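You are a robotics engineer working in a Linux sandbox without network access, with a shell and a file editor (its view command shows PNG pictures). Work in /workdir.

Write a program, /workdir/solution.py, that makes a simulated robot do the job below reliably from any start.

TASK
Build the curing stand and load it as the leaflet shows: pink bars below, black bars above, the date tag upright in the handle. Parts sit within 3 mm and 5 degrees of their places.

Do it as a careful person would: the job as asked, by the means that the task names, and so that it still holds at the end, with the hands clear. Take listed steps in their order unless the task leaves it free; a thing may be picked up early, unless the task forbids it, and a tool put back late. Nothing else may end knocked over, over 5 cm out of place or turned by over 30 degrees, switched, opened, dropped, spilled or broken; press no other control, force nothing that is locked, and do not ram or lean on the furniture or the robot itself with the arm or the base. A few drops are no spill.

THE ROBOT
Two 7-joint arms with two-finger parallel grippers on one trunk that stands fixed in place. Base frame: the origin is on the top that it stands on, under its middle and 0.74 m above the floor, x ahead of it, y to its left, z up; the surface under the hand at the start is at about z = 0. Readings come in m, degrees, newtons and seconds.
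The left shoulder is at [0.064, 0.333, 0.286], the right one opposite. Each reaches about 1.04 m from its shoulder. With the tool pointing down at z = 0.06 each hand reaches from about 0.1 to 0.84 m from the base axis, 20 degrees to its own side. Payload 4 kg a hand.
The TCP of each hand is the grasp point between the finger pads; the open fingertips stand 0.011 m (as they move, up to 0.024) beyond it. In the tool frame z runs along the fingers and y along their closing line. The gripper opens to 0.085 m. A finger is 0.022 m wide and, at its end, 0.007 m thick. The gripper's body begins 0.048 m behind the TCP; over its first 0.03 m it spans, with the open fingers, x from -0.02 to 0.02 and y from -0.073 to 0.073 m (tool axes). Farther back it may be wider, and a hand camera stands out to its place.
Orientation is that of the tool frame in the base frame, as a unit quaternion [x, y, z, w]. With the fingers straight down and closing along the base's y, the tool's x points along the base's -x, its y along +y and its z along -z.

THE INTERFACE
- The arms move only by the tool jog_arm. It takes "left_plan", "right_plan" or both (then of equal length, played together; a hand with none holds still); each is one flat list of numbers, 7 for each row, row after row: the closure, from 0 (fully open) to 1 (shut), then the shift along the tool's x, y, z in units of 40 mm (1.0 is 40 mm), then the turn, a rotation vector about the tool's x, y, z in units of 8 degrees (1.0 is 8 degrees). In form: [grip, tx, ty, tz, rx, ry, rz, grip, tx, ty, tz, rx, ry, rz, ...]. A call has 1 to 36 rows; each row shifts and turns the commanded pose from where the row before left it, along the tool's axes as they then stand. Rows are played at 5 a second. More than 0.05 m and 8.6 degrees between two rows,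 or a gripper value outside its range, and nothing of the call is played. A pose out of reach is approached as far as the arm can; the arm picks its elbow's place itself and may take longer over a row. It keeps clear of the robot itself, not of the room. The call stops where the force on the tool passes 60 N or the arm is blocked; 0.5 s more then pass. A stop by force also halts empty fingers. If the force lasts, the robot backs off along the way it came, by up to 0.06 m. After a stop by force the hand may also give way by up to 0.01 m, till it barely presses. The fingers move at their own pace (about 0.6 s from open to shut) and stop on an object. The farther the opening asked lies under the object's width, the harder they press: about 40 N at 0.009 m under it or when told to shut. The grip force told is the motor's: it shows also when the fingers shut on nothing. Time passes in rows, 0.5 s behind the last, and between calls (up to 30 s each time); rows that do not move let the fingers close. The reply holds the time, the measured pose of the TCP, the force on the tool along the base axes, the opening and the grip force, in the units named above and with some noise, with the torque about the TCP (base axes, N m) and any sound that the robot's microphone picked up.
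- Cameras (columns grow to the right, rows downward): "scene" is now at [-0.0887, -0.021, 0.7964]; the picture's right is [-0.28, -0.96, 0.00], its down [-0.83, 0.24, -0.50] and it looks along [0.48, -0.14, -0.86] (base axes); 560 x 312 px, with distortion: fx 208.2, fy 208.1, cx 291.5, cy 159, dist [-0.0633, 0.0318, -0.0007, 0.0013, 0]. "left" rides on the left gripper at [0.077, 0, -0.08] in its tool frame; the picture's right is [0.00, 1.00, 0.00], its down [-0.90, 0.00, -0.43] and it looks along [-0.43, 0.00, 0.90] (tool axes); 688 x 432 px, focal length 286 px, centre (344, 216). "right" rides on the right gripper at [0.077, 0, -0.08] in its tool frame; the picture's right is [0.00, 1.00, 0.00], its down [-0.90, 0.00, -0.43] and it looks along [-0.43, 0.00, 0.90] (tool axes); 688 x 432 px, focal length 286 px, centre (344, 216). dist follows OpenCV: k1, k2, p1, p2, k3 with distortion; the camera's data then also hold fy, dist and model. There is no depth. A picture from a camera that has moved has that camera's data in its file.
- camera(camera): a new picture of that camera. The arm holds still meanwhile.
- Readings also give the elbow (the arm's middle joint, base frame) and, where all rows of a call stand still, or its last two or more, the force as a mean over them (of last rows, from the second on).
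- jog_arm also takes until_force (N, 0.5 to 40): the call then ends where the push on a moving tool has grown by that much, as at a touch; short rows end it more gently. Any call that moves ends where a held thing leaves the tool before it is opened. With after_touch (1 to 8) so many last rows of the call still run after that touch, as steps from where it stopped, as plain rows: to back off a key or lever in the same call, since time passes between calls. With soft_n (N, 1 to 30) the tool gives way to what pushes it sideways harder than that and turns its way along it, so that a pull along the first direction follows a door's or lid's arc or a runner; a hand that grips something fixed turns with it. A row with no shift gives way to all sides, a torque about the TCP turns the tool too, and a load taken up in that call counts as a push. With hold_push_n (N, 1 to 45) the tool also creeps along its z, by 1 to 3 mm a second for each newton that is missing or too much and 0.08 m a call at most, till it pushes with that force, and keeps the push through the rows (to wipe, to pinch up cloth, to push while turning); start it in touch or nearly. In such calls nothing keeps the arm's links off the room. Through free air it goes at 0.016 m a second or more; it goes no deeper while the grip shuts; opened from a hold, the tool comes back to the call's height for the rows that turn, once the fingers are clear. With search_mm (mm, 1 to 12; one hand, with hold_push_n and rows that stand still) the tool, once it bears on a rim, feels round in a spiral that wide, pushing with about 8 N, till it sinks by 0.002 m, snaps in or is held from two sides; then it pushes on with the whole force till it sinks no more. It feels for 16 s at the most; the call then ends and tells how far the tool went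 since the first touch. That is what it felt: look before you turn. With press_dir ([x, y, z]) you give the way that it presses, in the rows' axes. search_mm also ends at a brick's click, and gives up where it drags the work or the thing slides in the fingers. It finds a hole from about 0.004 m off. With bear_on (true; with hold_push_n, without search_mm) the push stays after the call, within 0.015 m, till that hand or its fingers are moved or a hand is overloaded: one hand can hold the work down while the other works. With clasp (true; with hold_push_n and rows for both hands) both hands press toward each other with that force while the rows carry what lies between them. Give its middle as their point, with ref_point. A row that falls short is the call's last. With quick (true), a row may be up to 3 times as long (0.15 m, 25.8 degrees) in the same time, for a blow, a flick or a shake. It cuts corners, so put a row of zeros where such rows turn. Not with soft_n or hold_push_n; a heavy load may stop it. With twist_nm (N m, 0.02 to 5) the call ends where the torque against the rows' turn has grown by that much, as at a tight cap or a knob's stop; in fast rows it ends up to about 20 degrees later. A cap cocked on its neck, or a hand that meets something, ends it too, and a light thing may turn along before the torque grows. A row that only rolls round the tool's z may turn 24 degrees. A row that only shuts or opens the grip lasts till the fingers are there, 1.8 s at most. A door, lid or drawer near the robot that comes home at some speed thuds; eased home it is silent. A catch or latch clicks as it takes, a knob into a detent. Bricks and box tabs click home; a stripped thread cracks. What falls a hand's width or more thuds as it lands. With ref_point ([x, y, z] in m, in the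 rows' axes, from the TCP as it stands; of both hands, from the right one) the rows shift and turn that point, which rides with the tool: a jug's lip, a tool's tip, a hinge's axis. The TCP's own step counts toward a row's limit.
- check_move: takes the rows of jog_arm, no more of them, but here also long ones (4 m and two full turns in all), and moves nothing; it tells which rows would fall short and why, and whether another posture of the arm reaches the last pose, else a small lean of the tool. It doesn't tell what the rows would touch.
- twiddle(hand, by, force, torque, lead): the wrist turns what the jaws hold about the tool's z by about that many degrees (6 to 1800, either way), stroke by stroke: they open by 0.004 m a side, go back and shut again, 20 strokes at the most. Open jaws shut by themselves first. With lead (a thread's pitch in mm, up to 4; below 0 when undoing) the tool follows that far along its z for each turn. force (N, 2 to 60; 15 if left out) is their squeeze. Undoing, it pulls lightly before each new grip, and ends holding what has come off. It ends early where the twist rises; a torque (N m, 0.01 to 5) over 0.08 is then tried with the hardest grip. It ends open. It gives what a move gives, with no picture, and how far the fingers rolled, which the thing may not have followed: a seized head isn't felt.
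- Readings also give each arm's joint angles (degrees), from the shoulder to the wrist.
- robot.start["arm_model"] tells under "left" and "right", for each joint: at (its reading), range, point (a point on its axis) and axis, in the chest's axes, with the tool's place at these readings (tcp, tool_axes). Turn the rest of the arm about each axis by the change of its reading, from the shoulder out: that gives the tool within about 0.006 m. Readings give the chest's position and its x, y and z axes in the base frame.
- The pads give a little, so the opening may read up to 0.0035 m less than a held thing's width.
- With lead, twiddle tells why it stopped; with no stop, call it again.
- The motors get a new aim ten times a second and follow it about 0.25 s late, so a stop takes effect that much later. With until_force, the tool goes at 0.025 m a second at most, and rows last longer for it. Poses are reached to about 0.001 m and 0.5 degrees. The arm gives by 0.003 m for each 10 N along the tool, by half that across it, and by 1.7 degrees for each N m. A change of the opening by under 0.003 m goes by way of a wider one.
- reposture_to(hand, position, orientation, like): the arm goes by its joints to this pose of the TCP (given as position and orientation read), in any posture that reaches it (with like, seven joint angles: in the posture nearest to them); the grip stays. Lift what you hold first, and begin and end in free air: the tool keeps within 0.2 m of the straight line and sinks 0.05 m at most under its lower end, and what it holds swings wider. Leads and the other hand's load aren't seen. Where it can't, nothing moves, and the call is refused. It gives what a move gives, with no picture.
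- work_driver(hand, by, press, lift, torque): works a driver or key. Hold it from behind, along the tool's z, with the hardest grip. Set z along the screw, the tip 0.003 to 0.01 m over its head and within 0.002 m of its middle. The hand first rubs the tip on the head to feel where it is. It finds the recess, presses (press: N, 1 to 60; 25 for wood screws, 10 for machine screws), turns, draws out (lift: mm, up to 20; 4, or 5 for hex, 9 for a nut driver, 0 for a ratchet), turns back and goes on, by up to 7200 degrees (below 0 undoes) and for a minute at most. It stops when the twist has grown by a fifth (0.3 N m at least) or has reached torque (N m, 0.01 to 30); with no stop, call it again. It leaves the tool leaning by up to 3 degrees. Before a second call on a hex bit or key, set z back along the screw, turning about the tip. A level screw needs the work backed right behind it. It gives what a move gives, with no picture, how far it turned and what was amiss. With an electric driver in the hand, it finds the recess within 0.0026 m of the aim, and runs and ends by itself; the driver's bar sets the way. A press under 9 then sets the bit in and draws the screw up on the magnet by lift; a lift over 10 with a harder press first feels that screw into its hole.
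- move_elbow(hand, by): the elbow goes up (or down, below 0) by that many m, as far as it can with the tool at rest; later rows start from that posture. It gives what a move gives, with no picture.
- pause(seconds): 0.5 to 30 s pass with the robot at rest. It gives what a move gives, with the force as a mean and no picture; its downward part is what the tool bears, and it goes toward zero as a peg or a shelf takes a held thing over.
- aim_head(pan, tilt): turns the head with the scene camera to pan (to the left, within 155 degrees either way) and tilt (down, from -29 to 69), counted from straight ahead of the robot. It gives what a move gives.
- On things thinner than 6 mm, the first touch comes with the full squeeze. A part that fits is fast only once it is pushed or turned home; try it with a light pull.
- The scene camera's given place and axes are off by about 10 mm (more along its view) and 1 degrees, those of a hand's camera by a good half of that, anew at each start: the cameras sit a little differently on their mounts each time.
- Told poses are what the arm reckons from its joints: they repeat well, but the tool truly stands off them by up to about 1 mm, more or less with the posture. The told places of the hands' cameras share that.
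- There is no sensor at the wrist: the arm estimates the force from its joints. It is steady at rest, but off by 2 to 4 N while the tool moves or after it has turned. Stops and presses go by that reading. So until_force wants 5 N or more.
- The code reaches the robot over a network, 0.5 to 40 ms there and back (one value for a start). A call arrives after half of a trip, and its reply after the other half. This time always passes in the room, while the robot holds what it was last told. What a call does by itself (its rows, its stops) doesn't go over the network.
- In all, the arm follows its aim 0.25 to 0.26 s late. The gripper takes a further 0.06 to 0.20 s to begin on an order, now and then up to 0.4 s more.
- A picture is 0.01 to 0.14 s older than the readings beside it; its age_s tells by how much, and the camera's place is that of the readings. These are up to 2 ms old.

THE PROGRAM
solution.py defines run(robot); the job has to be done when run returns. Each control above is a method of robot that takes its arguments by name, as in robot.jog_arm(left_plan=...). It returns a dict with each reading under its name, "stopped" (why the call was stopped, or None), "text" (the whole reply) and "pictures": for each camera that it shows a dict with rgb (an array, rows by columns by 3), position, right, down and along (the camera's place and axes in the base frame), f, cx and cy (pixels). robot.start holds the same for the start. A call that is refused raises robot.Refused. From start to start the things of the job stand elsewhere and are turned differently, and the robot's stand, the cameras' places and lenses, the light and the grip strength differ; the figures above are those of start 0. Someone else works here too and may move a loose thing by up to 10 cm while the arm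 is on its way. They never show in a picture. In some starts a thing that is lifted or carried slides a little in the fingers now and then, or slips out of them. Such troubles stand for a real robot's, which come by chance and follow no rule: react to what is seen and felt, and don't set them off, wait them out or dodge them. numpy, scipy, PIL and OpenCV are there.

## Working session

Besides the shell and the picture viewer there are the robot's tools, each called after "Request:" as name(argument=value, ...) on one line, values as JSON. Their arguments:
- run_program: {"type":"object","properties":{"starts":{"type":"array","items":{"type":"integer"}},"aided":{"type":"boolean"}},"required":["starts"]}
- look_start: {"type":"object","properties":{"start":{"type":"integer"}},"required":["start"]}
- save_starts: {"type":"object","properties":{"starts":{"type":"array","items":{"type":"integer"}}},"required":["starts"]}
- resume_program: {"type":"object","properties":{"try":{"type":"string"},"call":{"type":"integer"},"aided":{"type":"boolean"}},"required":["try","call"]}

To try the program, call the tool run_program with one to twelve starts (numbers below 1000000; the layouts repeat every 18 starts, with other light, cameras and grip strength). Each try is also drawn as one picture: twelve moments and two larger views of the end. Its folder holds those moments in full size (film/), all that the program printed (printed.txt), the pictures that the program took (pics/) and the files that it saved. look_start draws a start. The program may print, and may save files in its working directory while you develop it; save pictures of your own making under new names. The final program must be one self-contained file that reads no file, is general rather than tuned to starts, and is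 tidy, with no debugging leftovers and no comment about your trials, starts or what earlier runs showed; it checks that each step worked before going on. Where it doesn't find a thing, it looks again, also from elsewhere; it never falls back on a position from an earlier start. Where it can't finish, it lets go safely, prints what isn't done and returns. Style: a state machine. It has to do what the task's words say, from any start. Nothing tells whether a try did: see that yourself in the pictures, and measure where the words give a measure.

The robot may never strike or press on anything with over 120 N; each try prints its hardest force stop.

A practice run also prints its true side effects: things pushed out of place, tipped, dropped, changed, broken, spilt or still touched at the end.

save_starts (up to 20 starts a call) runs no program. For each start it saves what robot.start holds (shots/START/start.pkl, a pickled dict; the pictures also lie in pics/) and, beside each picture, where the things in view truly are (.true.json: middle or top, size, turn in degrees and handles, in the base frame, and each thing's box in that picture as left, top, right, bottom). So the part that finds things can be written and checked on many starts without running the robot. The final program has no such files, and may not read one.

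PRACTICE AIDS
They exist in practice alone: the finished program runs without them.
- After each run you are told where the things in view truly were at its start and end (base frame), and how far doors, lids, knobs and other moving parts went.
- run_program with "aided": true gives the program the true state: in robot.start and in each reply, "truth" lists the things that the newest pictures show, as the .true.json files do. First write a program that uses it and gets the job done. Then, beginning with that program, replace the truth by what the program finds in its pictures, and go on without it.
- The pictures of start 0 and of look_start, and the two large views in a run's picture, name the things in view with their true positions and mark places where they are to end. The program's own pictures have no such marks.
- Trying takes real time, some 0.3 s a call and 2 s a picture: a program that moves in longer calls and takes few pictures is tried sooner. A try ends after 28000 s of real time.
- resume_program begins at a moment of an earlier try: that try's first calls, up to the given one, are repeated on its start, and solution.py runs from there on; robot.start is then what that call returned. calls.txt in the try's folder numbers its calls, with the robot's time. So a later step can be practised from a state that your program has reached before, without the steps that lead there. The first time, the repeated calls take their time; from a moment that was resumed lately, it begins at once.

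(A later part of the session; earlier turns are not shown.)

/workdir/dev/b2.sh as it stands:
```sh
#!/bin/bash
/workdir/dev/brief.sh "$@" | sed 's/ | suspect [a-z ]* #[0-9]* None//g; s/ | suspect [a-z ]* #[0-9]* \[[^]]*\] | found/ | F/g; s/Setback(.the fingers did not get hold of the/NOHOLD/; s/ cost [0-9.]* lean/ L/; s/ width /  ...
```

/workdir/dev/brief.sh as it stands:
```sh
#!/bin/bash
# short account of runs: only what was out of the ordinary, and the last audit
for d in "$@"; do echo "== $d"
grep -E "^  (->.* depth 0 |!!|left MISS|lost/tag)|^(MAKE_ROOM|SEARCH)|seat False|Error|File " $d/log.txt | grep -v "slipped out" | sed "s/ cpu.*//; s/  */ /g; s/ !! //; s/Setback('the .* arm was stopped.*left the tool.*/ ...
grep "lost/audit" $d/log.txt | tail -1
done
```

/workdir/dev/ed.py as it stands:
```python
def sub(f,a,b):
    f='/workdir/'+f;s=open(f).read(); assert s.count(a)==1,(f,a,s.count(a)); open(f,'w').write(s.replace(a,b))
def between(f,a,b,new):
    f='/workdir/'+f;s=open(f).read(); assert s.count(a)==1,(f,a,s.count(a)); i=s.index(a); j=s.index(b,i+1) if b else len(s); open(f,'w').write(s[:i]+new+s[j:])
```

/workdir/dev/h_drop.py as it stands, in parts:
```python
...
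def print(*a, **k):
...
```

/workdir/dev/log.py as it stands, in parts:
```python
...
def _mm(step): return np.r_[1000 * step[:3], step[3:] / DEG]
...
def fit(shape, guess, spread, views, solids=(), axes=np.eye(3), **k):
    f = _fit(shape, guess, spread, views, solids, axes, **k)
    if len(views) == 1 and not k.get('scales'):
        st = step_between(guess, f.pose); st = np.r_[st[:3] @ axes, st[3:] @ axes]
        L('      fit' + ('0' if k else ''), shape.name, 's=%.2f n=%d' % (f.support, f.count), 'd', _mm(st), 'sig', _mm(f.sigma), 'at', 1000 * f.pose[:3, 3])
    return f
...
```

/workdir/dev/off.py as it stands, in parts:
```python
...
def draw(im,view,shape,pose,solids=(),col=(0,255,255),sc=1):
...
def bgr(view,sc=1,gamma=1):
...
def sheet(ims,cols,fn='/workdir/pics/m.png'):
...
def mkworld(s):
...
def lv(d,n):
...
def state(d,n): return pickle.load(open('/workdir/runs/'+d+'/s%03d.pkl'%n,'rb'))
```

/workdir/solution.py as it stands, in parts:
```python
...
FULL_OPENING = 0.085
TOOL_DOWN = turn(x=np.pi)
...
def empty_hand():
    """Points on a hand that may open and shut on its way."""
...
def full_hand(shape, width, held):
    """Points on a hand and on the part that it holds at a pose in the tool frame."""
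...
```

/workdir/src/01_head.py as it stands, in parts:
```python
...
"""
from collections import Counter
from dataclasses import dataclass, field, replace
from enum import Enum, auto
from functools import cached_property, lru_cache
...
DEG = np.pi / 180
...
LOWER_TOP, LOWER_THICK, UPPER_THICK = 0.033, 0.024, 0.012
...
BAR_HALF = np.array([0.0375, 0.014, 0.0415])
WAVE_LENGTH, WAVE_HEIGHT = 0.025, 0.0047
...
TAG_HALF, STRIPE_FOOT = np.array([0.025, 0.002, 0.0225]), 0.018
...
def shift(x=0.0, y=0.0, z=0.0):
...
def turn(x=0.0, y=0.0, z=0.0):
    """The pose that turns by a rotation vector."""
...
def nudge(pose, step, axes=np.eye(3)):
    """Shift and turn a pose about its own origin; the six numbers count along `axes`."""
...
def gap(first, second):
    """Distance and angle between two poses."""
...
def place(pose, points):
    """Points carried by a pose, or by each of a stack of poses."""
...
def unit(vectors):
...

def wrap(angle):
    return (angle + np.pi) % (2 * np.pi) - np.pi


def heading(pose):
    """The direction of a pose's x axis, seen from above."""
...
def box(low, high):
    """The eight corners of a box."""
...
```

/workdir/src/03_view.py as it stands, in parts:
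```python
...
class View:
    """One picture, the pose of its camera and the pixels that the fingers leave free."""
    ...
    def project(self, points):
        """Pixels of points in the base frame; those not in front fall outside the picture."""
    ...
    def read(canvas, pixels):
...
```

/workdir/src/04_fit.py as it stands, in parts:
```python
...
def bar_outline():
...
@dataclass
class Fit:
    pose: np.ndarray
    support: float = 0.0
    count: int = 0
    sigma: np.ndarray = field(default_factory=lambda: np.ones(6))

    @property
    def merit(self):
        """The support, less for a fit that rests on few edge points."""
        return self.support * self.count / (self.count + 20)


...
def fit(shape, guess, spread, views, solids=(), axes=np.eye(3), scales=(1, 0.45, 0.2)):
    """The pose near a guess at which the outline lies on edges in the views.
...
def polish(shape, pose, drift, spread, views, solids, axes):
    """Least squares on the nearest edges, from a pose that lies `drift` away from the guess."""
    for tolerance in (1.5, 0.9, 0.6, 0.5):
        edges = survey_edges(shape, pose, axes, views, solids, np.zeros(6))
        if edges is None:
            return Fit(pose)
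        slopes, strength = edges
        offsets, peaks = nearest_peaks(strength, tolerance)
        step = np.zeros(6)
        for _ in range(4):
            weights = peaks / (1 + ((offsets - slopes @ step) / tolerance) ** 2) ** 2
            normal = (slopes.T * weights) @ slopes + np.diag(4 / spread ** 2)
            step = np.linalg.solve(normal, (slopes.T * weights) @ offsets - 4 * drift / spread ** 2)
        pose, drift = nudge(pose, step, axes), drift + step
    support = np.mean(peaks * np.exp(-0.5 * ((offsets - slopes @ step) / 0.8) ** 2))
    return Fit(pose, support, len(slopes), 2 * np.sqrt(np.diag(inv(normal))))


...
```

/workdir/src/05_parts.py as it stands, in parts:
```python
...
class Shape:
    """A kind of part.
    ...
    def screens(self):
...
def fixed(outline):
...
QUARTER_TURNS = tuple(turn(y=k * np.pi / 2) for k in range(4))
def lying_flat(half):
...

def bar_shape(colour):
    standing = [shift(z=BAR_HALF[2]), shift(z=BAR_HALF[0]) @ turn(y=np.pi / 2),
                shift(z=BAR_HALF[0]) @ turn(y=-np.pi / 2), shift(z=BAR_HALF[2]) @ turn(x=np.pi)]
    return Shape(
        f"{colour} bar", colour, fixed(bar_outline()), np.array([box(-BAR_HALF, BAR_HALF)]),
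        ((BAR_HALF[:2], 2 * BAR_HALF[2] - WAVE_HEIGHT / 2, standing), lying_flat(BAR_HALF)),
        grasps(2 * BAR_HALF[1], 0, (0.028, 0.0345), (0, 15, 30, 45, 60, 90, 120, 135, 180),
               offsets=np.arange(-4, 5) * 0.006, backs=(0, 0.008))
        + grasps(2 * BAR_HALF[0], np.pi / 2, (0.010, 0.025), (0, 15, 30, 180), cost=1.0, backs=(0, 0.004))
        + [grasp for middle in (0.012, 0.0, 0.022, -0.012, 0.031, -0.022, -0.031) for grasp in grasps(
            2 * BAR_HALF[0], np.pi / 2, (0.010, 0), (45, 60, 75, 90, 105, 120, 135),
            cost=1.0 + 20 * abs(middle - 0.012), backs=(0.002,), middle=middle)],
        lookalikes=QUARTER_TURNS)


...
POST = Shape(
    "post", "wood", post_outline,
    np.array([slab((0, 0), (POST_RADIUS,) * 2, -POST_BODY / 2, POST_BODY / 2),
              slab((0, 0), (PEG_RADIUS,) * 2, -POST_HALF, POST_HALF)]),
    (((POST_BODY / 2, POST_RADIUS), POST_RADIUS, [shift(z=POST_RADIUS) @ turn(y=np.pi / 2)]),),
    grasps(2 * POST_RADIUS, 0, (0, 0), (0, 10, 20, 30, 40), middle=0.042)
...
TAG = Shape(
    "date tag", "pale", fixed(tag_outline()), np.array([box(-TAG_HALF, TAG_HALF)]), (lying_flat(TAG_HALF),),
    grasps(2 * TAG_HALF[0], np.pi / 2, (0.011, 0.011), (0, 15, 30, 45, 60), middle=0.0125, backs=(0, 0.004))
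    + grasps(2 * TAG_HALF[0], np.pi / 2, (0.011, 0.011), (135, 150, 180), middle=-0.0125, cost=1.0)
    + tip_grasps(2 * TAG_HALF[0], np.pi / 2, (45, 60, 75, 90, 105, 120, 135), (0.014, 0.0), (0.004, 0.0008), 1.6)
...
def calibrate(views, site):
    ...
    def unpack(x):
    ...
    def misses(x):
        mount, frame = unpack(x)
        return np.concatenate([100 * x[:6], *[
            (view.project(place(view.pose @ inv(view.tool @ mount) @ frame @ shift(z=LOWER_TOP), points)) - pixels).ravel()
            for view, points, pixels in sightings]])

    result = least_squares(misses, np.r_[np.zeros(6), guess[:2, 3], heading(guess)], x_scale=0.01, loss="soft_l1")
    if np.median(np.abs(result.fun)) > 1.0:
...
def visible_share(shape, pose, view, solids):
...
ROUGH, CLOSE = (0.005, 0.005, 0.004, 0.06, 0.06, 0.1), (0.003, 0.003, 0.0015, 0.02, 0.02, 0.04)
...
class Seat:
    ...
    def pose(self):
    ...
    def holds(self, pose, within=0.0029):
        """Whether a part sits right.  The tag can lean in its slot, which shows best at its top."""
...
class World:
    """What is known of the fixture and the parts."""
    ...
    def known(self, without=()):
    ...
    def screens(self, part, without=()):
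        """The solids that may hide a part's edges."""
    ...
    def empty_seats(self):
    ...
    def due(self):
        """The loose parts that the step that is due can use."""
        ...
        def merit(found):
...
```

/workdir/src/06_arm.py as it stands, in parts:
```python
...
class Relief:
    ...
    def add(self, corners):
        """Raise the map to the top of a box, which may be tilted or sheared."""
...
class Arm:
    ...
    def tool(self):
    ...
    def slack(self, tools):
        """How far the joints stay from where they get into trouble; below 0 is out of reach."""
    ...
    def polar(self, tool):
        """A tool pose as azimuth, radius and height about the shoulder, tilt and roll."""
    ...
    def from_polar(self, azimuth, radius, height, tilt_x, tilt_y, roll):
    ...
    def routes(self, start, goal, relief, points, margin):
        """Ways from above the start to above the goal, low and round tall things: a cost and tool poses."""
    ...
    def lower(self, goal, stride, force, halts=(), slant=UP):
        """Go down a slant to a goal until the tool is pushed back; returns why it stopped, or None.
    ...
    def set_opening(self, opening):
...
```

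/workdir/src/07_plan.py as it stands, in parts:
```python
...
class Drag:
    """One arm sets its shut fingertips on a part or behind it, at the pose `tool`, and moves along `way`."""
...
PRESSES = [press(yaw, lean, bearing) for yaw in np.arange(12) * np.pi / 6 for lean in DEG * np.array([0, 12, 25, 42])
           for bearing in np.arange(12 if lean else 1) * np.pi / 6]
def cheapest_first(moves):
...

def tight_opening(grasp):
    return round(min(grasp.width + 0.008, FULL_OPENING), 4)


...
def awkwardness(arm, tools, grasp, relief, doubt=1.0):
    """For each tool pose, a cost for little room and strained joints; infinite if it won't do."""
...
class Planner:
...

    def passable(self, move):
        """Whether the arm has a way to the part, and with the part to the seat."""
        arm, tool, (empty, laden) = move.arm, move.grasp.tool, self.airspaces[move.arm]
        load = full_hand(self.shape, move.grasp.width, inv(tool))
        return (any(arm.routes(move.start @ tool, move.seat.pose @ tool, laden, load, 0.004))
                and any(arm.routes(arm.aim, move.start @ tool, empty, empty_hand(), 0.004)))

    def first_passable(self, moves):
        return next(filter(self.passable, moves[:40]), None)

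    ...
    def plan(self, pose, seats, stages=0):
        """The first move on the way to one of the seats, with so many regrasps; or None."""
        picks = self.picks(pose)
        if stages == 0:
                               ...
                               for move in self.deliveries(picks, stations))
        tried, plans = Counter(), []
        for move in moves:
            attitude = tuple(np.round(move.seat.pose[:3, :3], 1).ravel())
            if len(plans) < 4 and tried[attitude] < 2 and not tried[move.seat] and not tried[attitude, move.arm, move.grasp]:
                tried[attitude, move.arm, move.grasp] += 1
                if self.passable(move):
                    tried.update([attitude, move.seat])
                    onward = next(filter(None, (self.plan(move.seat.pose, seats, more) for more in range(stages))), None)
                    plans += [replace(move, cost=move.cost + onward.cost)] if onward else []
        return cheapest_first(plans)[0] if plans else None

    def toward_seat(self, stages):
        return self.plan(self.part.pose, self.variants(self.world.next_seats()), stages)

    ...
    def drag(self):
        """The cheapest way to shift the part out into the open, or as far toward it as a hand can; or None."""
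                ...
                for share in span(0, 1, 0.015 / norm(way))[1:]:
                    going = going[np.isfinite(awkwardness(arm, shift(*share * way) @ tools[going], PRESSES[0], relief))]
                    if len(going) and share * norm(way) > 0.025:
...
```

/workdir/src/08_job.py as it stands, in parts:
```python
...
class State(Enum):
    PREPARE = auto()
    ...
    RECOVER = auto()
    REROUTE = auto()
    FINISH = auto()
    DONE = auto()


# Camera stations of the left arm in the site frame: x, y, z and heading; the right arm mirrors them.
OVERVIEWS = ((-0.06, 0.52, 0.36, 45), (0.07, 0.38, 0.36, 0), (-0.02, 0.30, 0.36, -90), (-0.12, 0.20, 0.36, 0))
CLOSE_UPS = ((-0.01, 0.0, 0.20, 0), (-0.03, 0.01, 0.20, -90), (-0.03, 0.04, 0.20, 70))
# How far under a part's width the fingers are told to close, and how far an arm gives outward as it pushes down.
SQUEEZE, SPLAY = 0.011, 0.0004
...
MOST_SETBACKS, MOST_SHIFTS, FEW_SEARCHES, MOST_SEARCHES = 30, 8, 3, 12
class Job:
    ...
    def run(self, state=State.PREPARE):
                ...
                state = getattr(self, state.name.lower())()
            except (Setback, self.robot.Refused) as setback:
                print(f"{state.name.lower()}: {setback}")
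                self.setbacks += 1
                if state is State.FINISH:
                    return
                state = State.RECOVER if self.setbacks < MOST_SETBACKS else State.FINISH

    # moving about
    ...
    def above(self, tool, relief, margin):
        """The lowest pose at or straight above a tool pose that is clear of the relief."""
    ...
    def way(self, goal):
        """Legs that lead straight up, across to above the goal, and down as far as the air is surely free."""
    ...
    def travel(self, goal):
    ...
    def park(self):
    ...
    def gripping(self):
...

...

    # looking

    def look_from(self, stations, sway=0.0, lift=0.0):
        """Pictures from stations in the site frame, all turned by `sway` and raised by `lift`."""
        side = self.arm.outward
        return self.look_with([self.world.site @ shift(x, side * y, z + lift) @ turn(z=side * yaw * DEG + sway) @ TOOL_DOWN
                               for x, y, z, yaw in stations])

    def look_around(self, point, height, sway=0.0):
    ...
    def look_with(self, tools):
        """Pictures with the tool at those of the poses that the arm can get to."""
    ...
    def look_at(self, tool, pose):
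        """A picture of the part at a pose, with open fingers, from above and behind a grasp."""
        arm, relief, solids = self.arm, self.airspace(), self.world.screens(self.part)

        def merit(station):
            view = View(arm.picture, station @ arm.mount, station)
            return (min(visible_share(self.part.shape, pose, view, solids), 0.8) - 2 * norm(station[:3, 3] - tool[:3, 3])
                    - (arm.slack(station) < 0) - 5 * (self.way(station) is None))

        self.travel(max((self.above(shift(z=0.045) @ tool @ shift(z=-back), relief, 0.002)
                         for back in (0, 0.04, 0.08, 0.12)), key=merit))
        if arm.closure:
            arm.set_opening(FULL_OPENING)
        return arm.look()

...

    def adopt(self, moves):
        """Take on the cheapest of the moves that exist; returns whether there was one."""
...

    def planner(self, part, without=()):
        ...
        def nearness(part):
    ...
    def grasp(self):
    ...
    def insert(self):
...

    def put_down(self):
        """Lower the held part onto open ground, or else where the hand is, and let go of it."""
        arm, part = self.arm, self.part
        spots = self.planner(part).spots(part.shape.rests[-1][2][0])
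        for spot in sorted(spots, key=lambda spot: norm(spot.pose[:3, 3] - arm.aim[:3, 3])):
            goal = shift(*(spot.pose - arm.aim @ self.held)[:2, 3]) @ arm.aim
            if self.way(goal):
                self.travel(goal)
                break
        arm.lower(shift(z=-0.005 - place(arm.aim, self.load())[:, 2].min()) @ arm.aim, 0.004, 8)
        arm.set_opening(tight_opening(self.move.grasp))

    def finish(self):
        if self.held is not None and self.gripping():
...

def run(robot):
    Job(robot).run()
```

```bash
cd /workdir && python - <<'E'
import sys; sys.path.insert(0,'dev')
from ed import *
sub('src/05_parts.py','''def bar_shape(colour):
    standing = [shift(z=BAR_HALF[2]), shift(z=BAR_HALF[0]) @ turn(y=np.pi / 2),
                shift(z=BAR_HALF[0]) @ turn(y=-np.pi / 2), shift(z=BAR_HALF[2]) @ turn(x=np.pi)]
    return Shape(
        f"{colour} bar", colour, fixed(bar_outline()), np.array([box(-BAR_HALF, BAR_HALF)]),
        ((BAR_HALF[:2], 2 * BAR_HALF[2] - WAVE_HEIGHT / 2, standing), lying_flat(BAR_HALF)),
''','''def standing(half, height):
    return half[:2], height, [shift(z=half[0 if k % 2 else 2]) @ quarter for k, quarter in enumerate(QUARTER_TURNS)]


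def bar_shape(colour):
    return Shape(
        f"{colour} bar", colour, fixed(bar_outline()), np.array([box(-BAR_HALF, BAR_HALF)]),
        (standing(BAR_HALF, 2 * BAR_HALF[2] - WAVE_HEIGHT / 2), lying_flat(BAR_HALF)),
''')
sub('src/05_parts.py','''np.array([box(-TAG_HALF, TAG_HALF)]), (lying_flat(TAG_HALF),),
''','''np.array([box(-TAG_HALF, TAG_HALF)]),
    (standing(TAG_HALF, 2 * TAG_HALF[2]), lying_flat(TAG_HALF)),
''')
sub('src/08_job.py','''        def merit(station):
            view = View(arm.picture, station @ arm.mount, station)
            return (min(visible_share(self.part.shape, pose, view, solids), 0.8) - 2 * norm(station[:3, 3] - tool[:3, 3])
                    - (arm.slack(station) < 0) - 5 * (self.way(station) is None))

        self.travel(max((self.above(shift(z=0.045) @ tool @ shift(z=-back), relief, 0.002)
                         for back in (0, 0.04, 0.08, 0.12)), key=merit))
''','''        def merit(station):
            view = View(arm.picture, station @ arm.mount, station)
            return (min(visible_share(self.part.shape, pose, view, solids), 0.8) - 2 * gap(station, tool)[0]
                    - 0.35 * (gap(station, tool)[1] > DEG) - (arm.slack(station) < 0) - 5 * (self.way(station) is None))

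        upright = nudge(arm.from_polar(*arm.polar(tool) * (1, 1, 1, 0, 0, 1)), np.r_[pose[:2, 3] - tool[:2, 3], 0, 0, 0, 0])
        stations = [tool @ shift(z=-back) for back in (0, 0.04, 0.08, 0.12)] + [upright]
        self.travel(max((self.above(shift(z=0.045) @ station, relief, 0.002) for station in stations), key=merit))
''')
sub('src/08_job.py','''            except (Setback, self.robot.Refused) as setback:
                print(f"{state.name.lower()}: {setback}")''','''            except Exception as setback:  # whatever went wrong, the hands must not be left as they are
                print(f"{state.name.lower()}: {setback}")''')
E
cd dev; python t_drag.py 038_start20:657; grep -l "post is not where it was put" ../runs/03*/log.txt | head -20
```

```text
038_start20 657 date tag site [-270. -159.   22.] up [-0.01  0.   -1.  ] z [-0.    0.01 -1.  ]
   move date tag left 2.6 lean 150 [282.  70.  31.] APPROACH 8s
../runs/033_start16/log.txt
../runs/033_start17/log.txt
../runs/033_start6/log.txt
../runs/038_start18/log.txt
../runs/038_start21/log.txt
../runs/038_start25/log.txt
../runs/038_start30/log.txt
```

```bash
cd /workdir && for r in 033_start16 033_start17 033_start6 038_start18 038_start21 038_start25 038_start30; do grep -B4 "post is not where it was put" runs/$r/log.txt | grep -E "look|fit post" | cut -c1-130 | tr '\n' ' '; echo $r; done
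```

```text
   #513 look left 033_start16
   #331 look left 033_start17
   #600 look left 033_start6
   #316 look left 038_start18
   #216 look right 038_start21
   #344 look left 038_start25
   #230 look left 038_start30
```

```bash
cd /workdir && grep -B6 -A3 "post is not where it was put" runs/038_start21/log.txt | cut -c1-200; cd dev; cat > t_x.py <<'E'
from off import *
L=[('033_start16',513),('033_start17',331),('033_start6',600),('038_start18',316),('038_start21',216),('038_start25',344)]
ims=[]
for d,n in L:
    v,s=lv(d,n);w=mkworld(s);p=w.parts[s['part']];so=w.screens(p)
    f=fit(POST,p.pose,CLOSE,[v],so)
    print(d,n,'%.2f'%f.support,f.count,v.tool[:3,2],visible_share(POST,p.pose,v,so),v.read(v.free,v.project(p.pose[:3,3])))
    im=bgr(v,1,0.8);draw(im,v,POST,f.pose,so,col=(0,0,255));ims.append(cv2.resize(im,None,fx=.7,fy=.7,interpolation=cv2.INTER_AREA))
sheet(ims,3)
E
python t_x.py
```

```text
   #213 426s jog_arm r rows=7  p=[485.1 -82.1 159.2] F=[ 1.  2. -1.] w=26.5 g=0 J=[ -8  64   0 106 -82  92  -9]
CHECK (#213)
   #214 429s jog_arm r rows=10  p=[ 485.8 -203.7  209.3] F=[ 1.  2. -1.] w=26.5 g=0 J=[-19  58   6 102 -70 102 -17]
   #215 431s jog_arm r rows=3  p=[ 485.8 -203.6  209.2] F=[ 1.  2. -0.] w=85.3 g=0 J=[-19  58   6 102 -70 102 -17]
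   #216 look right
      fit lower deck s=0.00 n=0 d [0. 0. 0. 0. 0. 0.] sig [1000.  1000.  1000.    57.3   57.3   57.3] at [443.    70.66  33.66]
  !! Setback('the post is not where it was put')
RECOVER (#216)
   #217 432s jog_arm r rows=5  p=[ 485.6 -203.3  264.2] F=[-0.  0. -0.] w=85.3 g=0 J=[-22  51   2 103 -69 101 -23]
   #218 434s jog_arm r rows=3  p=[ 485.7 -203.3  264. ] F=[ 0.  0. -0.] w=85.3 g=0 J=[-22  51   2 103 -69 101 -23]
033_start16 513 0.58 53 [-0. -1.  0.] 0.4537037037037037 0
033_start17 331 0.80 53 [ 0.49 -0.87  0.  ] 0.4537037037037037 0
033_start6 600 0.58 53 [-0. -1. -0.] 0.46296296296296297 0
038_start18 316 0.65 55 [-0.5  -0.87 -0.02] 0.49074074074074076 0
038_start21 216 0.65 51 [-0.    1.   -0.01] 0.3888888888888889 0
038_start25 344 0.78 44 [-0.5  -0.86 -0.01] 0.3055555555555556 0
```

View /workdir/pics/m.png

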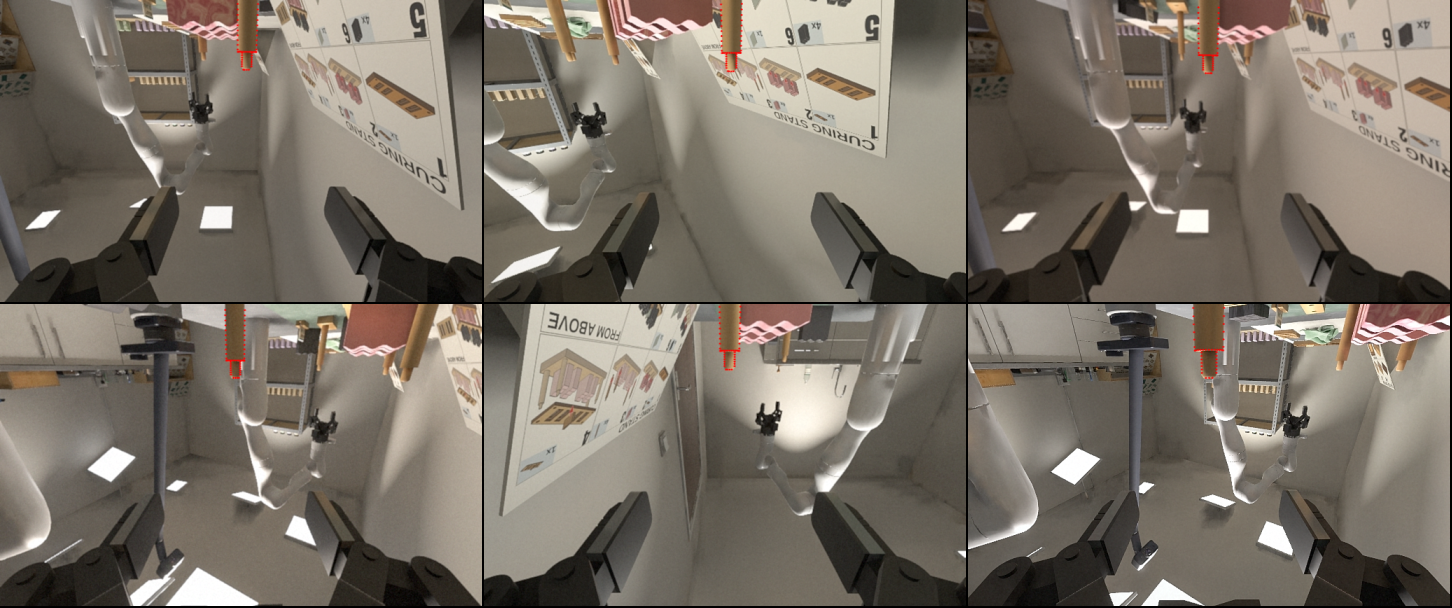

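```bash
cd /workdir && python - <<'E'
import sys; sys.path.insert(0,'dev')
from ed import *
sub('src/08_job.py','''        upright = nudge(arm.from_polar(*arm.polar(tool) * (1, 1, 1, 0, 0, 1)), np.r_[pose[:2, 3] - tool[:2, 3], 0, 0, 0, 0])
        stations = [tool @ shift(z=-back) for back in (0, 0.04, 0.08, 0.12)] + [upright]
''','''        stations = [tool @ shift(z=-back) for back in (0, 0.04, 0.08, 0.12)]
        stations.append(arm.from_polar(*arm.polar(tool)[:3], 0, 0, 0))
''')
sub('src/08_job.py','''"""A picture of the part at a pose, with open fingers, from above and behind a grasp."""''','''"""A picture of the part at a pose, with open fingers: from behind a grasp, or else from above."""''')
E
grep -n "CHOOSE" runs/038_start21/log.txt | sed -n 6,12p; dev/mkres.sh 038_start20:657 038_start20:428
```

```text
376:CHOOSE (#138)
445:CHOOSE (#167)
473:CHOOSE (#179)
498:CHOOSE (#191)
572:CHOOSE (#218)
586:CHOOSE (#224)
647:CHOOSE (#247)
```

Request:
resume_program(try="038_start20", call=657)

```text
start 20: the program ran to its end; ended at 1384 s after 152 calls; force stops 0; side effects: none; picture: runs/039_start20/film.png
truly, at the start (base frame, m): upper deck middle [0.237, 0.059, 0.035], turned -79.0 degrees; post middle [0.322, 0.285, 0.077], turned -90.0 degrees; post middle [0.322, 0.35, 0.077], turned -90.0 degrees; post middle [0.322, -0.145, 0.077], turned -90.0 degrees; post middle [0.322, -0.21, 0.077], turned -90.0 degrees; rose soap middle [0.623, 0.438, 0.042], turned -142.0 degrees; rose soap middle [0.358, -0.367, 0.049], turned -114.0 degrees; rose soap middle [0.345, 0.551, 0.014], turned -171.0 degrees; rose soap middle [0.445, -0.125, 0.051], turned 29.0 degrees; charcoal soap middle [0.164, -0.281, 0.042], turned -134.0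 degrees; charcoal soap middle [0.469, 0.415, 0.051], turned 20.0 degrees; charcoal soap middle [0.375, -0.431, 0.042], turned -180.0 degrees; charcoal soap middle [0.233, 0.35, 0.051], turned 14.0 degrees; date tag middle [0.25, -0.177, 0.036], turned -90.0 degrees; leaflet middle [0.632, 0.07, 0.133], turned -90.0 degrees; lower deck middle [0.442, 0.07, 0.021], turned -90.0 degrees
truly, at the end (base frame, m): upper deck middle [0.443, 0.07, 0.159], turned 90.0 degrees; post middle [0.485, 0.205, 0.083], turned -150.0 degrees; post middle [0.399, 0.205, 0.083], turned 180.0 degrees; post middle [0.485, -0.065, 0.083], turned -60.0 degrees; post middle [0.399, -0.065, 0.083], turned 150.0 degrees; rose soap middle [0.442, 0.025, 0.069], turned 180.0 degrees; rose soap middle [0.442, 0.116, 0.069], turned 180.0 degrees; rose soap middle [0.442, 0.165, 0.069], turned 0.0 degrees; rose soap middle [0.443, -0.025, 0.069], turned 0.0 degrees; charcoal soap middle [0.443, 0.115, 0.181], turned -180.0 degrees; charcoal soap middle [0.443, 0.165, 0.181], turned 0.0 degrees; charcoal soap middle [0.444, -0.024, 0.181], turned 180.0 degrees; charcoal soap middle [0.442, 0.025, 0.181], turned 180.0 degrees; date tag middle [0.443, 0.07, 0.196], turned 0.0 degrees; washcloth middle [0.306, -0.803, 0.02], its own corners [[0.313, -0.807, 0.003], [0.36, -0.908, 0.003], [0.207, -0.781, 0.003], [0.35, -0.662, 0.004]], 32% lying open; slat middle [0.147, -0.715, 0.009], turned -92.0 degrees
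check: the date tag is not where it was put
grasp: the fingers did not get hold of the date tag
done
```

```bash
cd /workdir; dev/b2.sh runs/039_start20; ls -t runs/039_start20/pics | head -3
```

```text
== runs/039_start20
MAKE_ROOM (#657)
 -> date tag 1 left L 150 w50 from [172 -89 22] to [281 70 31 ]
Setback('the date tag is not where it was put') | S#680 | F date tag 0.80 [280 98 11] u[0 1 0]
NOHOLD date tag') | S#704 | F date tag 0.78 [254 15 11] u[-0 1 0]
 -> date tag 1 left L 60 w50 from [254 14 11 ] to [261 30 11 ]
 seat False lost False
 lost/tag top 0.5
  lost/audit da0.6/1.9 bl0.6/0.6 bl1.2/0.8 bl0.8/0.6 bl1.1/0.4
715_left.json
715_left.png
717_left.json
```

```bash
cd /workdir && awk '/CHOOSE \(#69/,/RECOVER \(#70/' runs/039_start20/log.txt | cut -c1-190 | tail -32
```

```text
CHOOSE (#692)
  -> date tag 1 left cost 3.7 lean 45 width 50 depth 14 from [280.02  98.33  11.  ] to [ 248.82 -176.82   35.92] cpu 0.6
APPROACH (#692)
   #693 1181s jog_arm l rows=27  p=[280.6  76.7 136.6] F=[ 0. -0. -0.] w=85.1 g=0 J=[ 53  48 -19  89  26  91   7]
   #694 look left
      fit date tag s=0.77 n=148 d [ 0.01 -0.27  0.53 -0.49 -0.01  0.06] sig [0.26 0.84 0.86 0.6  0.86 0.79] at [280.03  98.06  11.53]
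GRASP (#694)
   #695 1182s jog_arm l rows=5  p=[280.6  76.7 136.6] F=[ 1. -0. -0.] w=85.1 g=0 J=[ 53  48 -19  89  26  91   7]
   #696 1184s jog_arm l rows=3  p=[280.6  76.7 136.6] F=[ 0. -0. -0.] w=72.3 g=0 J=[ 53  48 -19  89  26  91   7]
   #697 1186s jog_arm l rows=7  p=[280.1  76.7  41. ] F=[ 0. -1. -0.] w=72.3 g=0 J=[ 54  58 -17  90  29  81   3]
   #698 1187s jog_arm l rows=3 {'until_force': 12} p=[280.   76.8  33.7] F=[0. 1. 0.] w=72.3 g=0 J=[ 55  58 -17  90  29  80   3]
      err [-0.13 -0.25  0.81 -0.21  0.54 -0.09]
   #699 1188s jog_arm l rows=3  p=[279.9  76.8  33.7] F=[-0.  0. -0.] w=58.4 g=0 J=[ 55  58 -17  90  29  80   2]
   #700 1190s jog_arm l rows=6 {'until_force': 7.0} p=[280.   76.8  30.3] F=[ 1.  0. -0.] w=58.4 g=0 J=[ 55  59 -17  90  29  80   3] STOP stopped in row 6 (left hand): the force on the tool 
   #701 1191s jog_arm l rows=3  p=[279.8  75.3  32.5] F=[-1. -1.  4.] w=39.6 g=0 J=[ 55  59 -17  90  29  81   3]
   #702 1193s jog_arm l rows=3  p=[279.8  75.2  32.5] F=[ 0.  1. -1.] w=72.3 g=0 J=[ 55  59 -17  90  29  81   3]
  !! Setback('the fingers did not get hold of the date tag')
RECOVER (#702)
```

```bash
cd /workdir && cp -r src src_bak_039 && awk 'length>120{print FILENAME":"FNR": "$0}' src/*.py; python -m pyflakes --version 2>/dev/null; cat dev/build.sh
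```

```text
src/04_fit.py:210:     return offsets[best] + np.clip(0.25 * (left - right) / np.minimum(left - 2 * middle + right, -1e-6), -0.25, 0.25), heights
src/05_parts.py:169:             (view.project(place(view.pose @ inv(view.tool @ mount) @ frame @ shift(z=LOWER_TOP), points)) - pixels).ravel()
src/06_arm.py:26:         top = cv2.fillConvexPoly(np.zeros_like(window), cv2.convexHull((cells - low)[:, ::-1].copy()), float(corners[:, 2].max()))
src/07_plan.py:168:             if len(plans) < 4 and tried[attitude] < 2 and not tried[move.seat] and not tried[attitude, move.arm, move.grasp]:
src/07_plan.py:172:                     onward = next(filter(None, (self.plan(move.seat.pose, seats, more) for more in range(stages))), None)
src/07_plan.py:208:         for yaw in np.r_[heading(self.world.site) + np.arange(12) * np.pi / 6, np.arctan2(y, x) + np.arange(4) * np.pi / 2]:
src/07_plan.py:229:             yield False, (x, y, min(in_line[:, 2].max() - 0.006, in_line[:, 2].min() + 0.018)), [(cost, way + 0.015 * unit(way))]
src/07_plan.py:247:                         drags.append(Drag(cost + firsts[going[0]] + 12 * (1 - share) * norm(way), arm, on_top, tools[going[0]], share * way))
src/07_plan.py:249:                      if any(drag.arm.routes(drag.arm.aim, drag.tool, self.airspaces[drag.arm][0], empty_hand(), 0.004))), None)
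src/08_job.py:117:         return self.look_with([self.world.site @ shift(x, side * y, z + lift) @ turn(z=side * yaw * DEG + sway) @ TOOL_DOWN
src/08_job.py:124:         return self.look_with([self.arm.from_polar(azimuth, radius, height, 0, 0, roll + sway) for roll in (-1.8, 0, 1.8)])
src/08_job.py:128:         return sorted(self.arms, key=lambda arm: abs(norm(arm.shoulder[:2] - point[:2]) - 0.38) + 0.1 * (arm is not self.arm))
src/08_job.py:190:         self.move = min(filter(None, moves), key=lambda move: move.cost + 0.7 * (move.arm is not self.arm), default=None)
src/08_job.py:206:         near = sorted((part for part in self.world.known(self.stuck) if not part.seat and nearness(part) < 0.22), key=nearness)
src/08_job.py:349:         opening = max((round(min(tight_opening(move.grasp) + extra, FULL_OPENING), 4) for extra in (0, 0.004, 0.008, 0.014)),
src/08_job.py:492:         print("not in place: " + ", ".join(f"{count} x {name}" for name, count in missing.items()) if missing else "done")
#!/bin/bash
cd /workdir
cat src/*.py > solution.py
for f in "$@"; do cat dev/$f.py >> solution.py; done
python3 -m py_compile solution.py
```

```bash
cd /workdir && python - <<'E'
import sys; sys.path.insert(0,'dev')
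from ed import *
f='src/04_fit.py'
sub(f,'''    return offsets[best] + np.clip(0.25 * (left - right) / np.minimum(left - 2 * middle + right, -1e-6), -0.25, 0.25), heights
''','''    vertex = 0.25 * (left - right) / np.minimum(left - 2 * middle + right, -1e-6)
    return offsets[best] + np.clip(vertex, -0.25, 0.25), heights
''')
sub(f,'''class Fit:
    pose: np.ndarray
    support: float = 0.0
    count: int = 0
    sigma: np.ndarray = field(default_factory=lambda: np.ones(6))
''','''class Fit:
    """A pose, how well the pictures bear it out, from 0 to 1, and on how many edge points."""
    pose: np.ndarray
    support: float = 0.0
    count: int = 0
''')
sub(f,'return Fit(pose, support, len(slopes), 2 * np.sqrt(np.diag(inv(normal))))','return Fit(pose, support, len(slopes))')
sub('dev/log.py',"'sig', _mm(f.sigma), ","")
f='src/05_parts.py'
sub(f,'''        mount, frame = unpack(x)
        return np.concatenate([100 * x[:6], *[
            (view.project(place(view.pose @ inv(view.tool @ mount) @ frame @ shift(z=LOWER_TOP), points)) - pixels).ravel()
            for view, points, pixels in sightings]])
''','''        mount, frame = unpack(x)
        deck = frame @ shift(z=LOWER_TOP)
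        return np.concatenate([100 * x[:6], *[
            (view.project(place(view.pose @ inv(view.tool @ mount) @ deck, points)) - pixels).ravel()
            for view, points, pixels in sightings]])
''')
f='src/06_arm.py'
sub(f,'''        top = cv2.fillConvexPoly(np.zeros_like(window), cv2.convexHull((cells - low)[:, ::-1].copy()), float(corners[:, 2].max()))
''','''        hull = cv2.convexHull((cells - low)[:, ::-1].copy())
        top = cv2.fillConvexPoly(np.zeros_like(window), hull, float(corners[:, 2].max()))
''')
f='src/07_plan.py'
between(f,'''        tried, plans = Counter(), []''','''    def toward_seat''','''        tried, plans = Counter(), []
        for move in moves:
            attitude = tuple(np.round(move.seat.pose[:3, :3], 1).ravel())
            manner = attitude, move.arm, move.grasp
            if len(plans) < 4 and tried[attitude] < 2 and not tried[move.seat] and not tried[manner]:
                tried[manner] += 1
                if self.passable(move):
                    tried.update([attitude, move.seat])
                    onward = first_of(self.plan(move.seat.pose, seats, more) for more in range(stages))
                    plans += [replace(move, cost=move.cost + onward.cost)] if onward else []
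        return first_of(cheapest_first(plans))

''')
sub(f,'''def tight_opening(grasp):
    return round(min(grasp.width + 0.008, FULL_OPENING), 4)
''','''def first_of(moves):
    return next(filter(None, moves), None)


def tight_opening(grasp, extra=0.0):
    """An opening that just clears the part."""
    return round(min(grasp.width + 0.008 + extra, FULL_OPENING), 4)
''')
sub(f,'''        return next(filter(self.passable, moves[:40]), None)''','''        return first_of(filter(self.passable, moves[:40]))''')
sub(f,'''        for yaw in np.r_[heading(self.world.site) + np.arange(12) * np.pi / 6, np.arctan2(y, x) + np.arange(4) * np.pi / 2]:
''','''        yaws = np.r_[heading(self.world.site) + np.arange(12) * np.pi / 6, np.arctan2(y, x) + np.arange(4) * np.pi / 2]
        for yaw in yaws:
''')
sub(f,'''            yield False, (x, y, min(in_line[:, 2].max() - 0.006, in_line[:, 2].min() + 0.018)), [(cost, way + 0.015 * unit(way))]
''','''            height = min(in_line[:, 2].max() - 0.006, in_line[:, 2].min() + 0.018)
            yield False, (x, y, height), [(cost, way + 0.015 * unit(way))]
''')
between(f,'''                    going = going[np.isfinite(''','ZZZZ','') if 0 else None
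s=open(f).read()
i=s.index('                    going = going[np.isfinite(')
s=s[:i]+'''                    ends = shift(*share * way) @ tools[going]
                    going = going[np.isfinite(awkwardness(arm, ends, PRESSES[0], relief))]
                    if len(going) and share * norm(way) > 0.025:
                        total = cost + firsts[going[0]] + 12 * (1 - share) * norm(way)
                        drags.append(Drag(total, arm, on_top, tools[going[0]], share * way))
        return first_of(drag for drag in cheapest_first(drags)[:40] if self.reachable(drag.arm, drag.tool))


'''
open(f,'w').write(s)
between(f,'''    def passable(self, move):''','''    def first_passable''','''    def reachable(self, arm, tool):
        """Whether the empty hand has a way to a tool pose."""
        return any(arm.routes(arm.aim, tool, self.airspaces[arm][0], empty_hand(), 0.004))

    def passable(self, move):
        """Whether the arm has a way to the part, and with the part to the seat."""
        arm, tool = move.arm, move.grasp.tool
        load = full_hand(self.shape, move.grasp.width, inv(tool))
        return (any(arm.routes(move.start @ tool, move.seat.pose @ tool, self.airspaces[arm][1], load, 0.004))
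                and self.reachable(arm, move.start @ tool))

''')
f='src/08_job.py'
sub(f,'''        side = self.arm.outward
        return self.look_with([self.world.site @ shift(x, side * y, z + lift) @ turn(z=side * yaw * DEG + sway) @ TOOL_DOWN
                               for x, y, z, yaw in stations])
''','''        site, side = self.world.site, self.arm.outward
        return self.look_with([site @ shift(x, side * y, z + lift) @ turn(z=side * yaw * DEG + sway) @ TOOL_DOWN
                               for x, y, z, yaw in stations])
''')
sub(f,'''        return self.look_with([self.arm.from_polar(azimuth, radius, height, 0, 0, roll + sway) for roll in (-1.8, 0, 1.8)])
''','''        return self.look_with([self.arm.from_polar(azimuth, radius, height, 0, 0, roll + sway)
                               for roll in (-1.8, 0, 1.8)])
''')
sub(f,'''        return sorted(self.arms, key=lambda arm: abs(norm(arm.shoulder[:2] - point[:2]) - 0.38) + 0.1 * (arm is not self.arm))
''','''        return sorted(self.arms,
                      key=lambda arm: abs(norm(arm.shoulder[:2] - point[:2]) - 0.38) + 0.1 * (arm is not self.arm))
''')
sub(f,'''        self.move = min(filter(None, moves), key=lambda move: move.cost + 0.7 * (move.arm is not self.arm), default=None)
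''','''        self.move = min(filter(None, moves), default=None,
                        key=lambda move: move.cost + 0.7 * (move.arm is not self.arm))
''')
sub(f,'''        near = sorted((part for part in self.world.known(self.stuck) if not part.seat and nearness(part) < 0.22), key=nearness)
''','''        near = [part for part in self.world.known(self.stuck) if not part.seat and nearness(part) < 0.22]
        near.sort(key=nearness)
''')
sub(f,'''        opening = max((round(min(tight_opening(move.grasp) + extra, FULL_OPENING), 4) for extra in (0, 0.004, 0.008, 0.014)),
''','''        opening = max((tight_opening(move.grasp, extra) for extra in (0, 0.004, 0.008, 0.014)),
''')
sub(f,'''    REROUTE = auto()
    FINISH = auto()
    DONE = auto()

''','''    REROUTE = auto()
    LET_GO = auto()
    FINISH = auto()
    DONE = auto()


# A setback leads to RECOVER, except in the states that end the job.
ENDINGS = {State.LET_GO: State.FINISH, State.FINISH: State.DONE}
''')
sub(f,'''                if state is State.FINISH:
                    return
                state = State.RECOVER if self.setbacks < MOST_SETBACKS else State.FINISH
''','''                state = ENDINGS.get(state, State.RECOVER if self.setbacks < MOST_SETBACKS else State.LET_GO)
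''')
s=open(f).read()
i=s.index('    def put_down(self):')
j=s.index('def run(robot):')
s=s[:i]+'''    def let_go(self):
        """Give up: set down what the hand still holds."""
        if self.held is not None and self.gripping():
            self.put_down()
        return State.FINISH

    def finish(self):
        """Tell what is left undone, and take the hand away from the stand."""
        self.held = None
        missing = Counter(seat.shape.name for seat in (self.world or World(np.eye(4))).empty_seats())
        listed = ", ".join(f"{count} x {name}" for name, count in missing.items())
        print(f"not in place: {listed}" if missing else "the stand is built and loaded")
        if self.arm:
            self.park()
        return State.DONE


'''+s[j:]
open(f,'w').write(s)
sub(f,'''    # looking
''','''    def put_down(self):
        """Lower the held part onto open ground, or else where the hand is, and let go of it."""
        arm, part = self.arm, self.part
        spots = self.planner(part).spots(part.shape.rests[-1][2][0])
        spots.sort(key=lambda spot: gap(spot.pose, arm.aim)[0])
        goals = (shift(*(spot.pose - arm.aim @ self.held)[:2, 3]) @ arm.aim for spot in spots)
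        with suppress(Setback):
            self.travel(next(filter(self.way, goals), arm.aim))
        arm.lower(shift(z=-0.005 - place(arm.aim, self.load())[:, 2].min()) @ arm.aim, 0.004, 8)
        arm.set_opening(tight_opening(self.move.grasp))

    # looking
''')
sub(f,'''    def adopt(self, moves):''','''    # deciding

    def adopt(self, moves):''')
for name,doc in dict(
 prepare='Bring both arms to their homes and find the board with the head camera.',
 survey="Take pictures with both hands, calibrate their cameras on the lower deck and find all parts.",
 choose='Pick the next move for the step of the leaflet that is due.',
 approach='Look at the part from close by; if it or another one has been moved, choose anew.',
 grasp='Take the part, make sure of it by the opening and a picture, and lift it.',
 carry='Bring the part over its seat.',
 align='Line the part up with its seat by two pictures, the second from just above it.',
 insert='Lower the part until it bears; if it stands too high or askew, lift it and try again.',
 release='Open the fingers a little and draw them off upward.',
 check='See that the part sits where it was put; a finished step is inspected.',
 recover='After a setback, lift the hand clear; a part that it does not hold has to be found anew.').items():
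    sub(f,'    def %s(self):\n'%name,'    def %s(self):\n        """%s"""\n'%(name,doc))
sub('src/01_head.py','from collections import Counter\n','from collections import Counter\nfrom contextlib import suppress\n')
E
dev/build.sh; awk 'length>120{print FILENAME":"FNR": "$0}' src/*.py; tail -c 300 src/07_plan.py | cat -A | tail -5; python - <<'E'
import ast,re
src=open('/workdir/solution.py').read();t=ast.parse(src)
names=set()
for n in ast.walk(t):
    if isinstance(n,(ast.FunctionDef,ast.ClassDef)): names.add(n.name)
for n in t.body:
    if isinstance(n,ast.Assign):
        for x in ast.walk(n):
            if isinstance(x,ast.Name) and isinstance(x.ctx,ast.Store): names.add(x.id)
    if isinstance(n,(ast.Import,ast.ImportFrom)): names|={a.asname or a.name for a in n.names}
print([n for n in names if len(re.findall(r'\b'+n+r'\b',src))<2])
print([ (i,l) for i,l in enumerate(src.split('\n\n\n\n'))][1:] and 'triple blank')
E
```

```text
                        total = cost + firsts[going[0]] + 12 * (1 - share) * norm(way)$
                        drags.append(Drag(total, arm, on_top, tools[going[0]], share * way))$
        return first_of(drag for drag in cheapest_first(drags)[:40] if self.reachable(drag.arm, drag.tool))$
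$
$
['prepare', 'let_go', 'wrap', 'survey', 'finish', '__post_init__', 'make_room', 'release', 'examine', 'align', 'reroute', 'recover', 'check', 'insert', 'search', 'approach', 'inspect']
[]
```

```bash
cd /workdir && python - <<'E'
import sys; sys.path.insert(0,'dev')
from ed import *
sub('src/01_head.py','''def wrap(angle):
    return (angle + np.pi) % (2 * np.pi) - np.pi


''','')
E
dev/build.sh log h_drop
```

```text
(no output)
```

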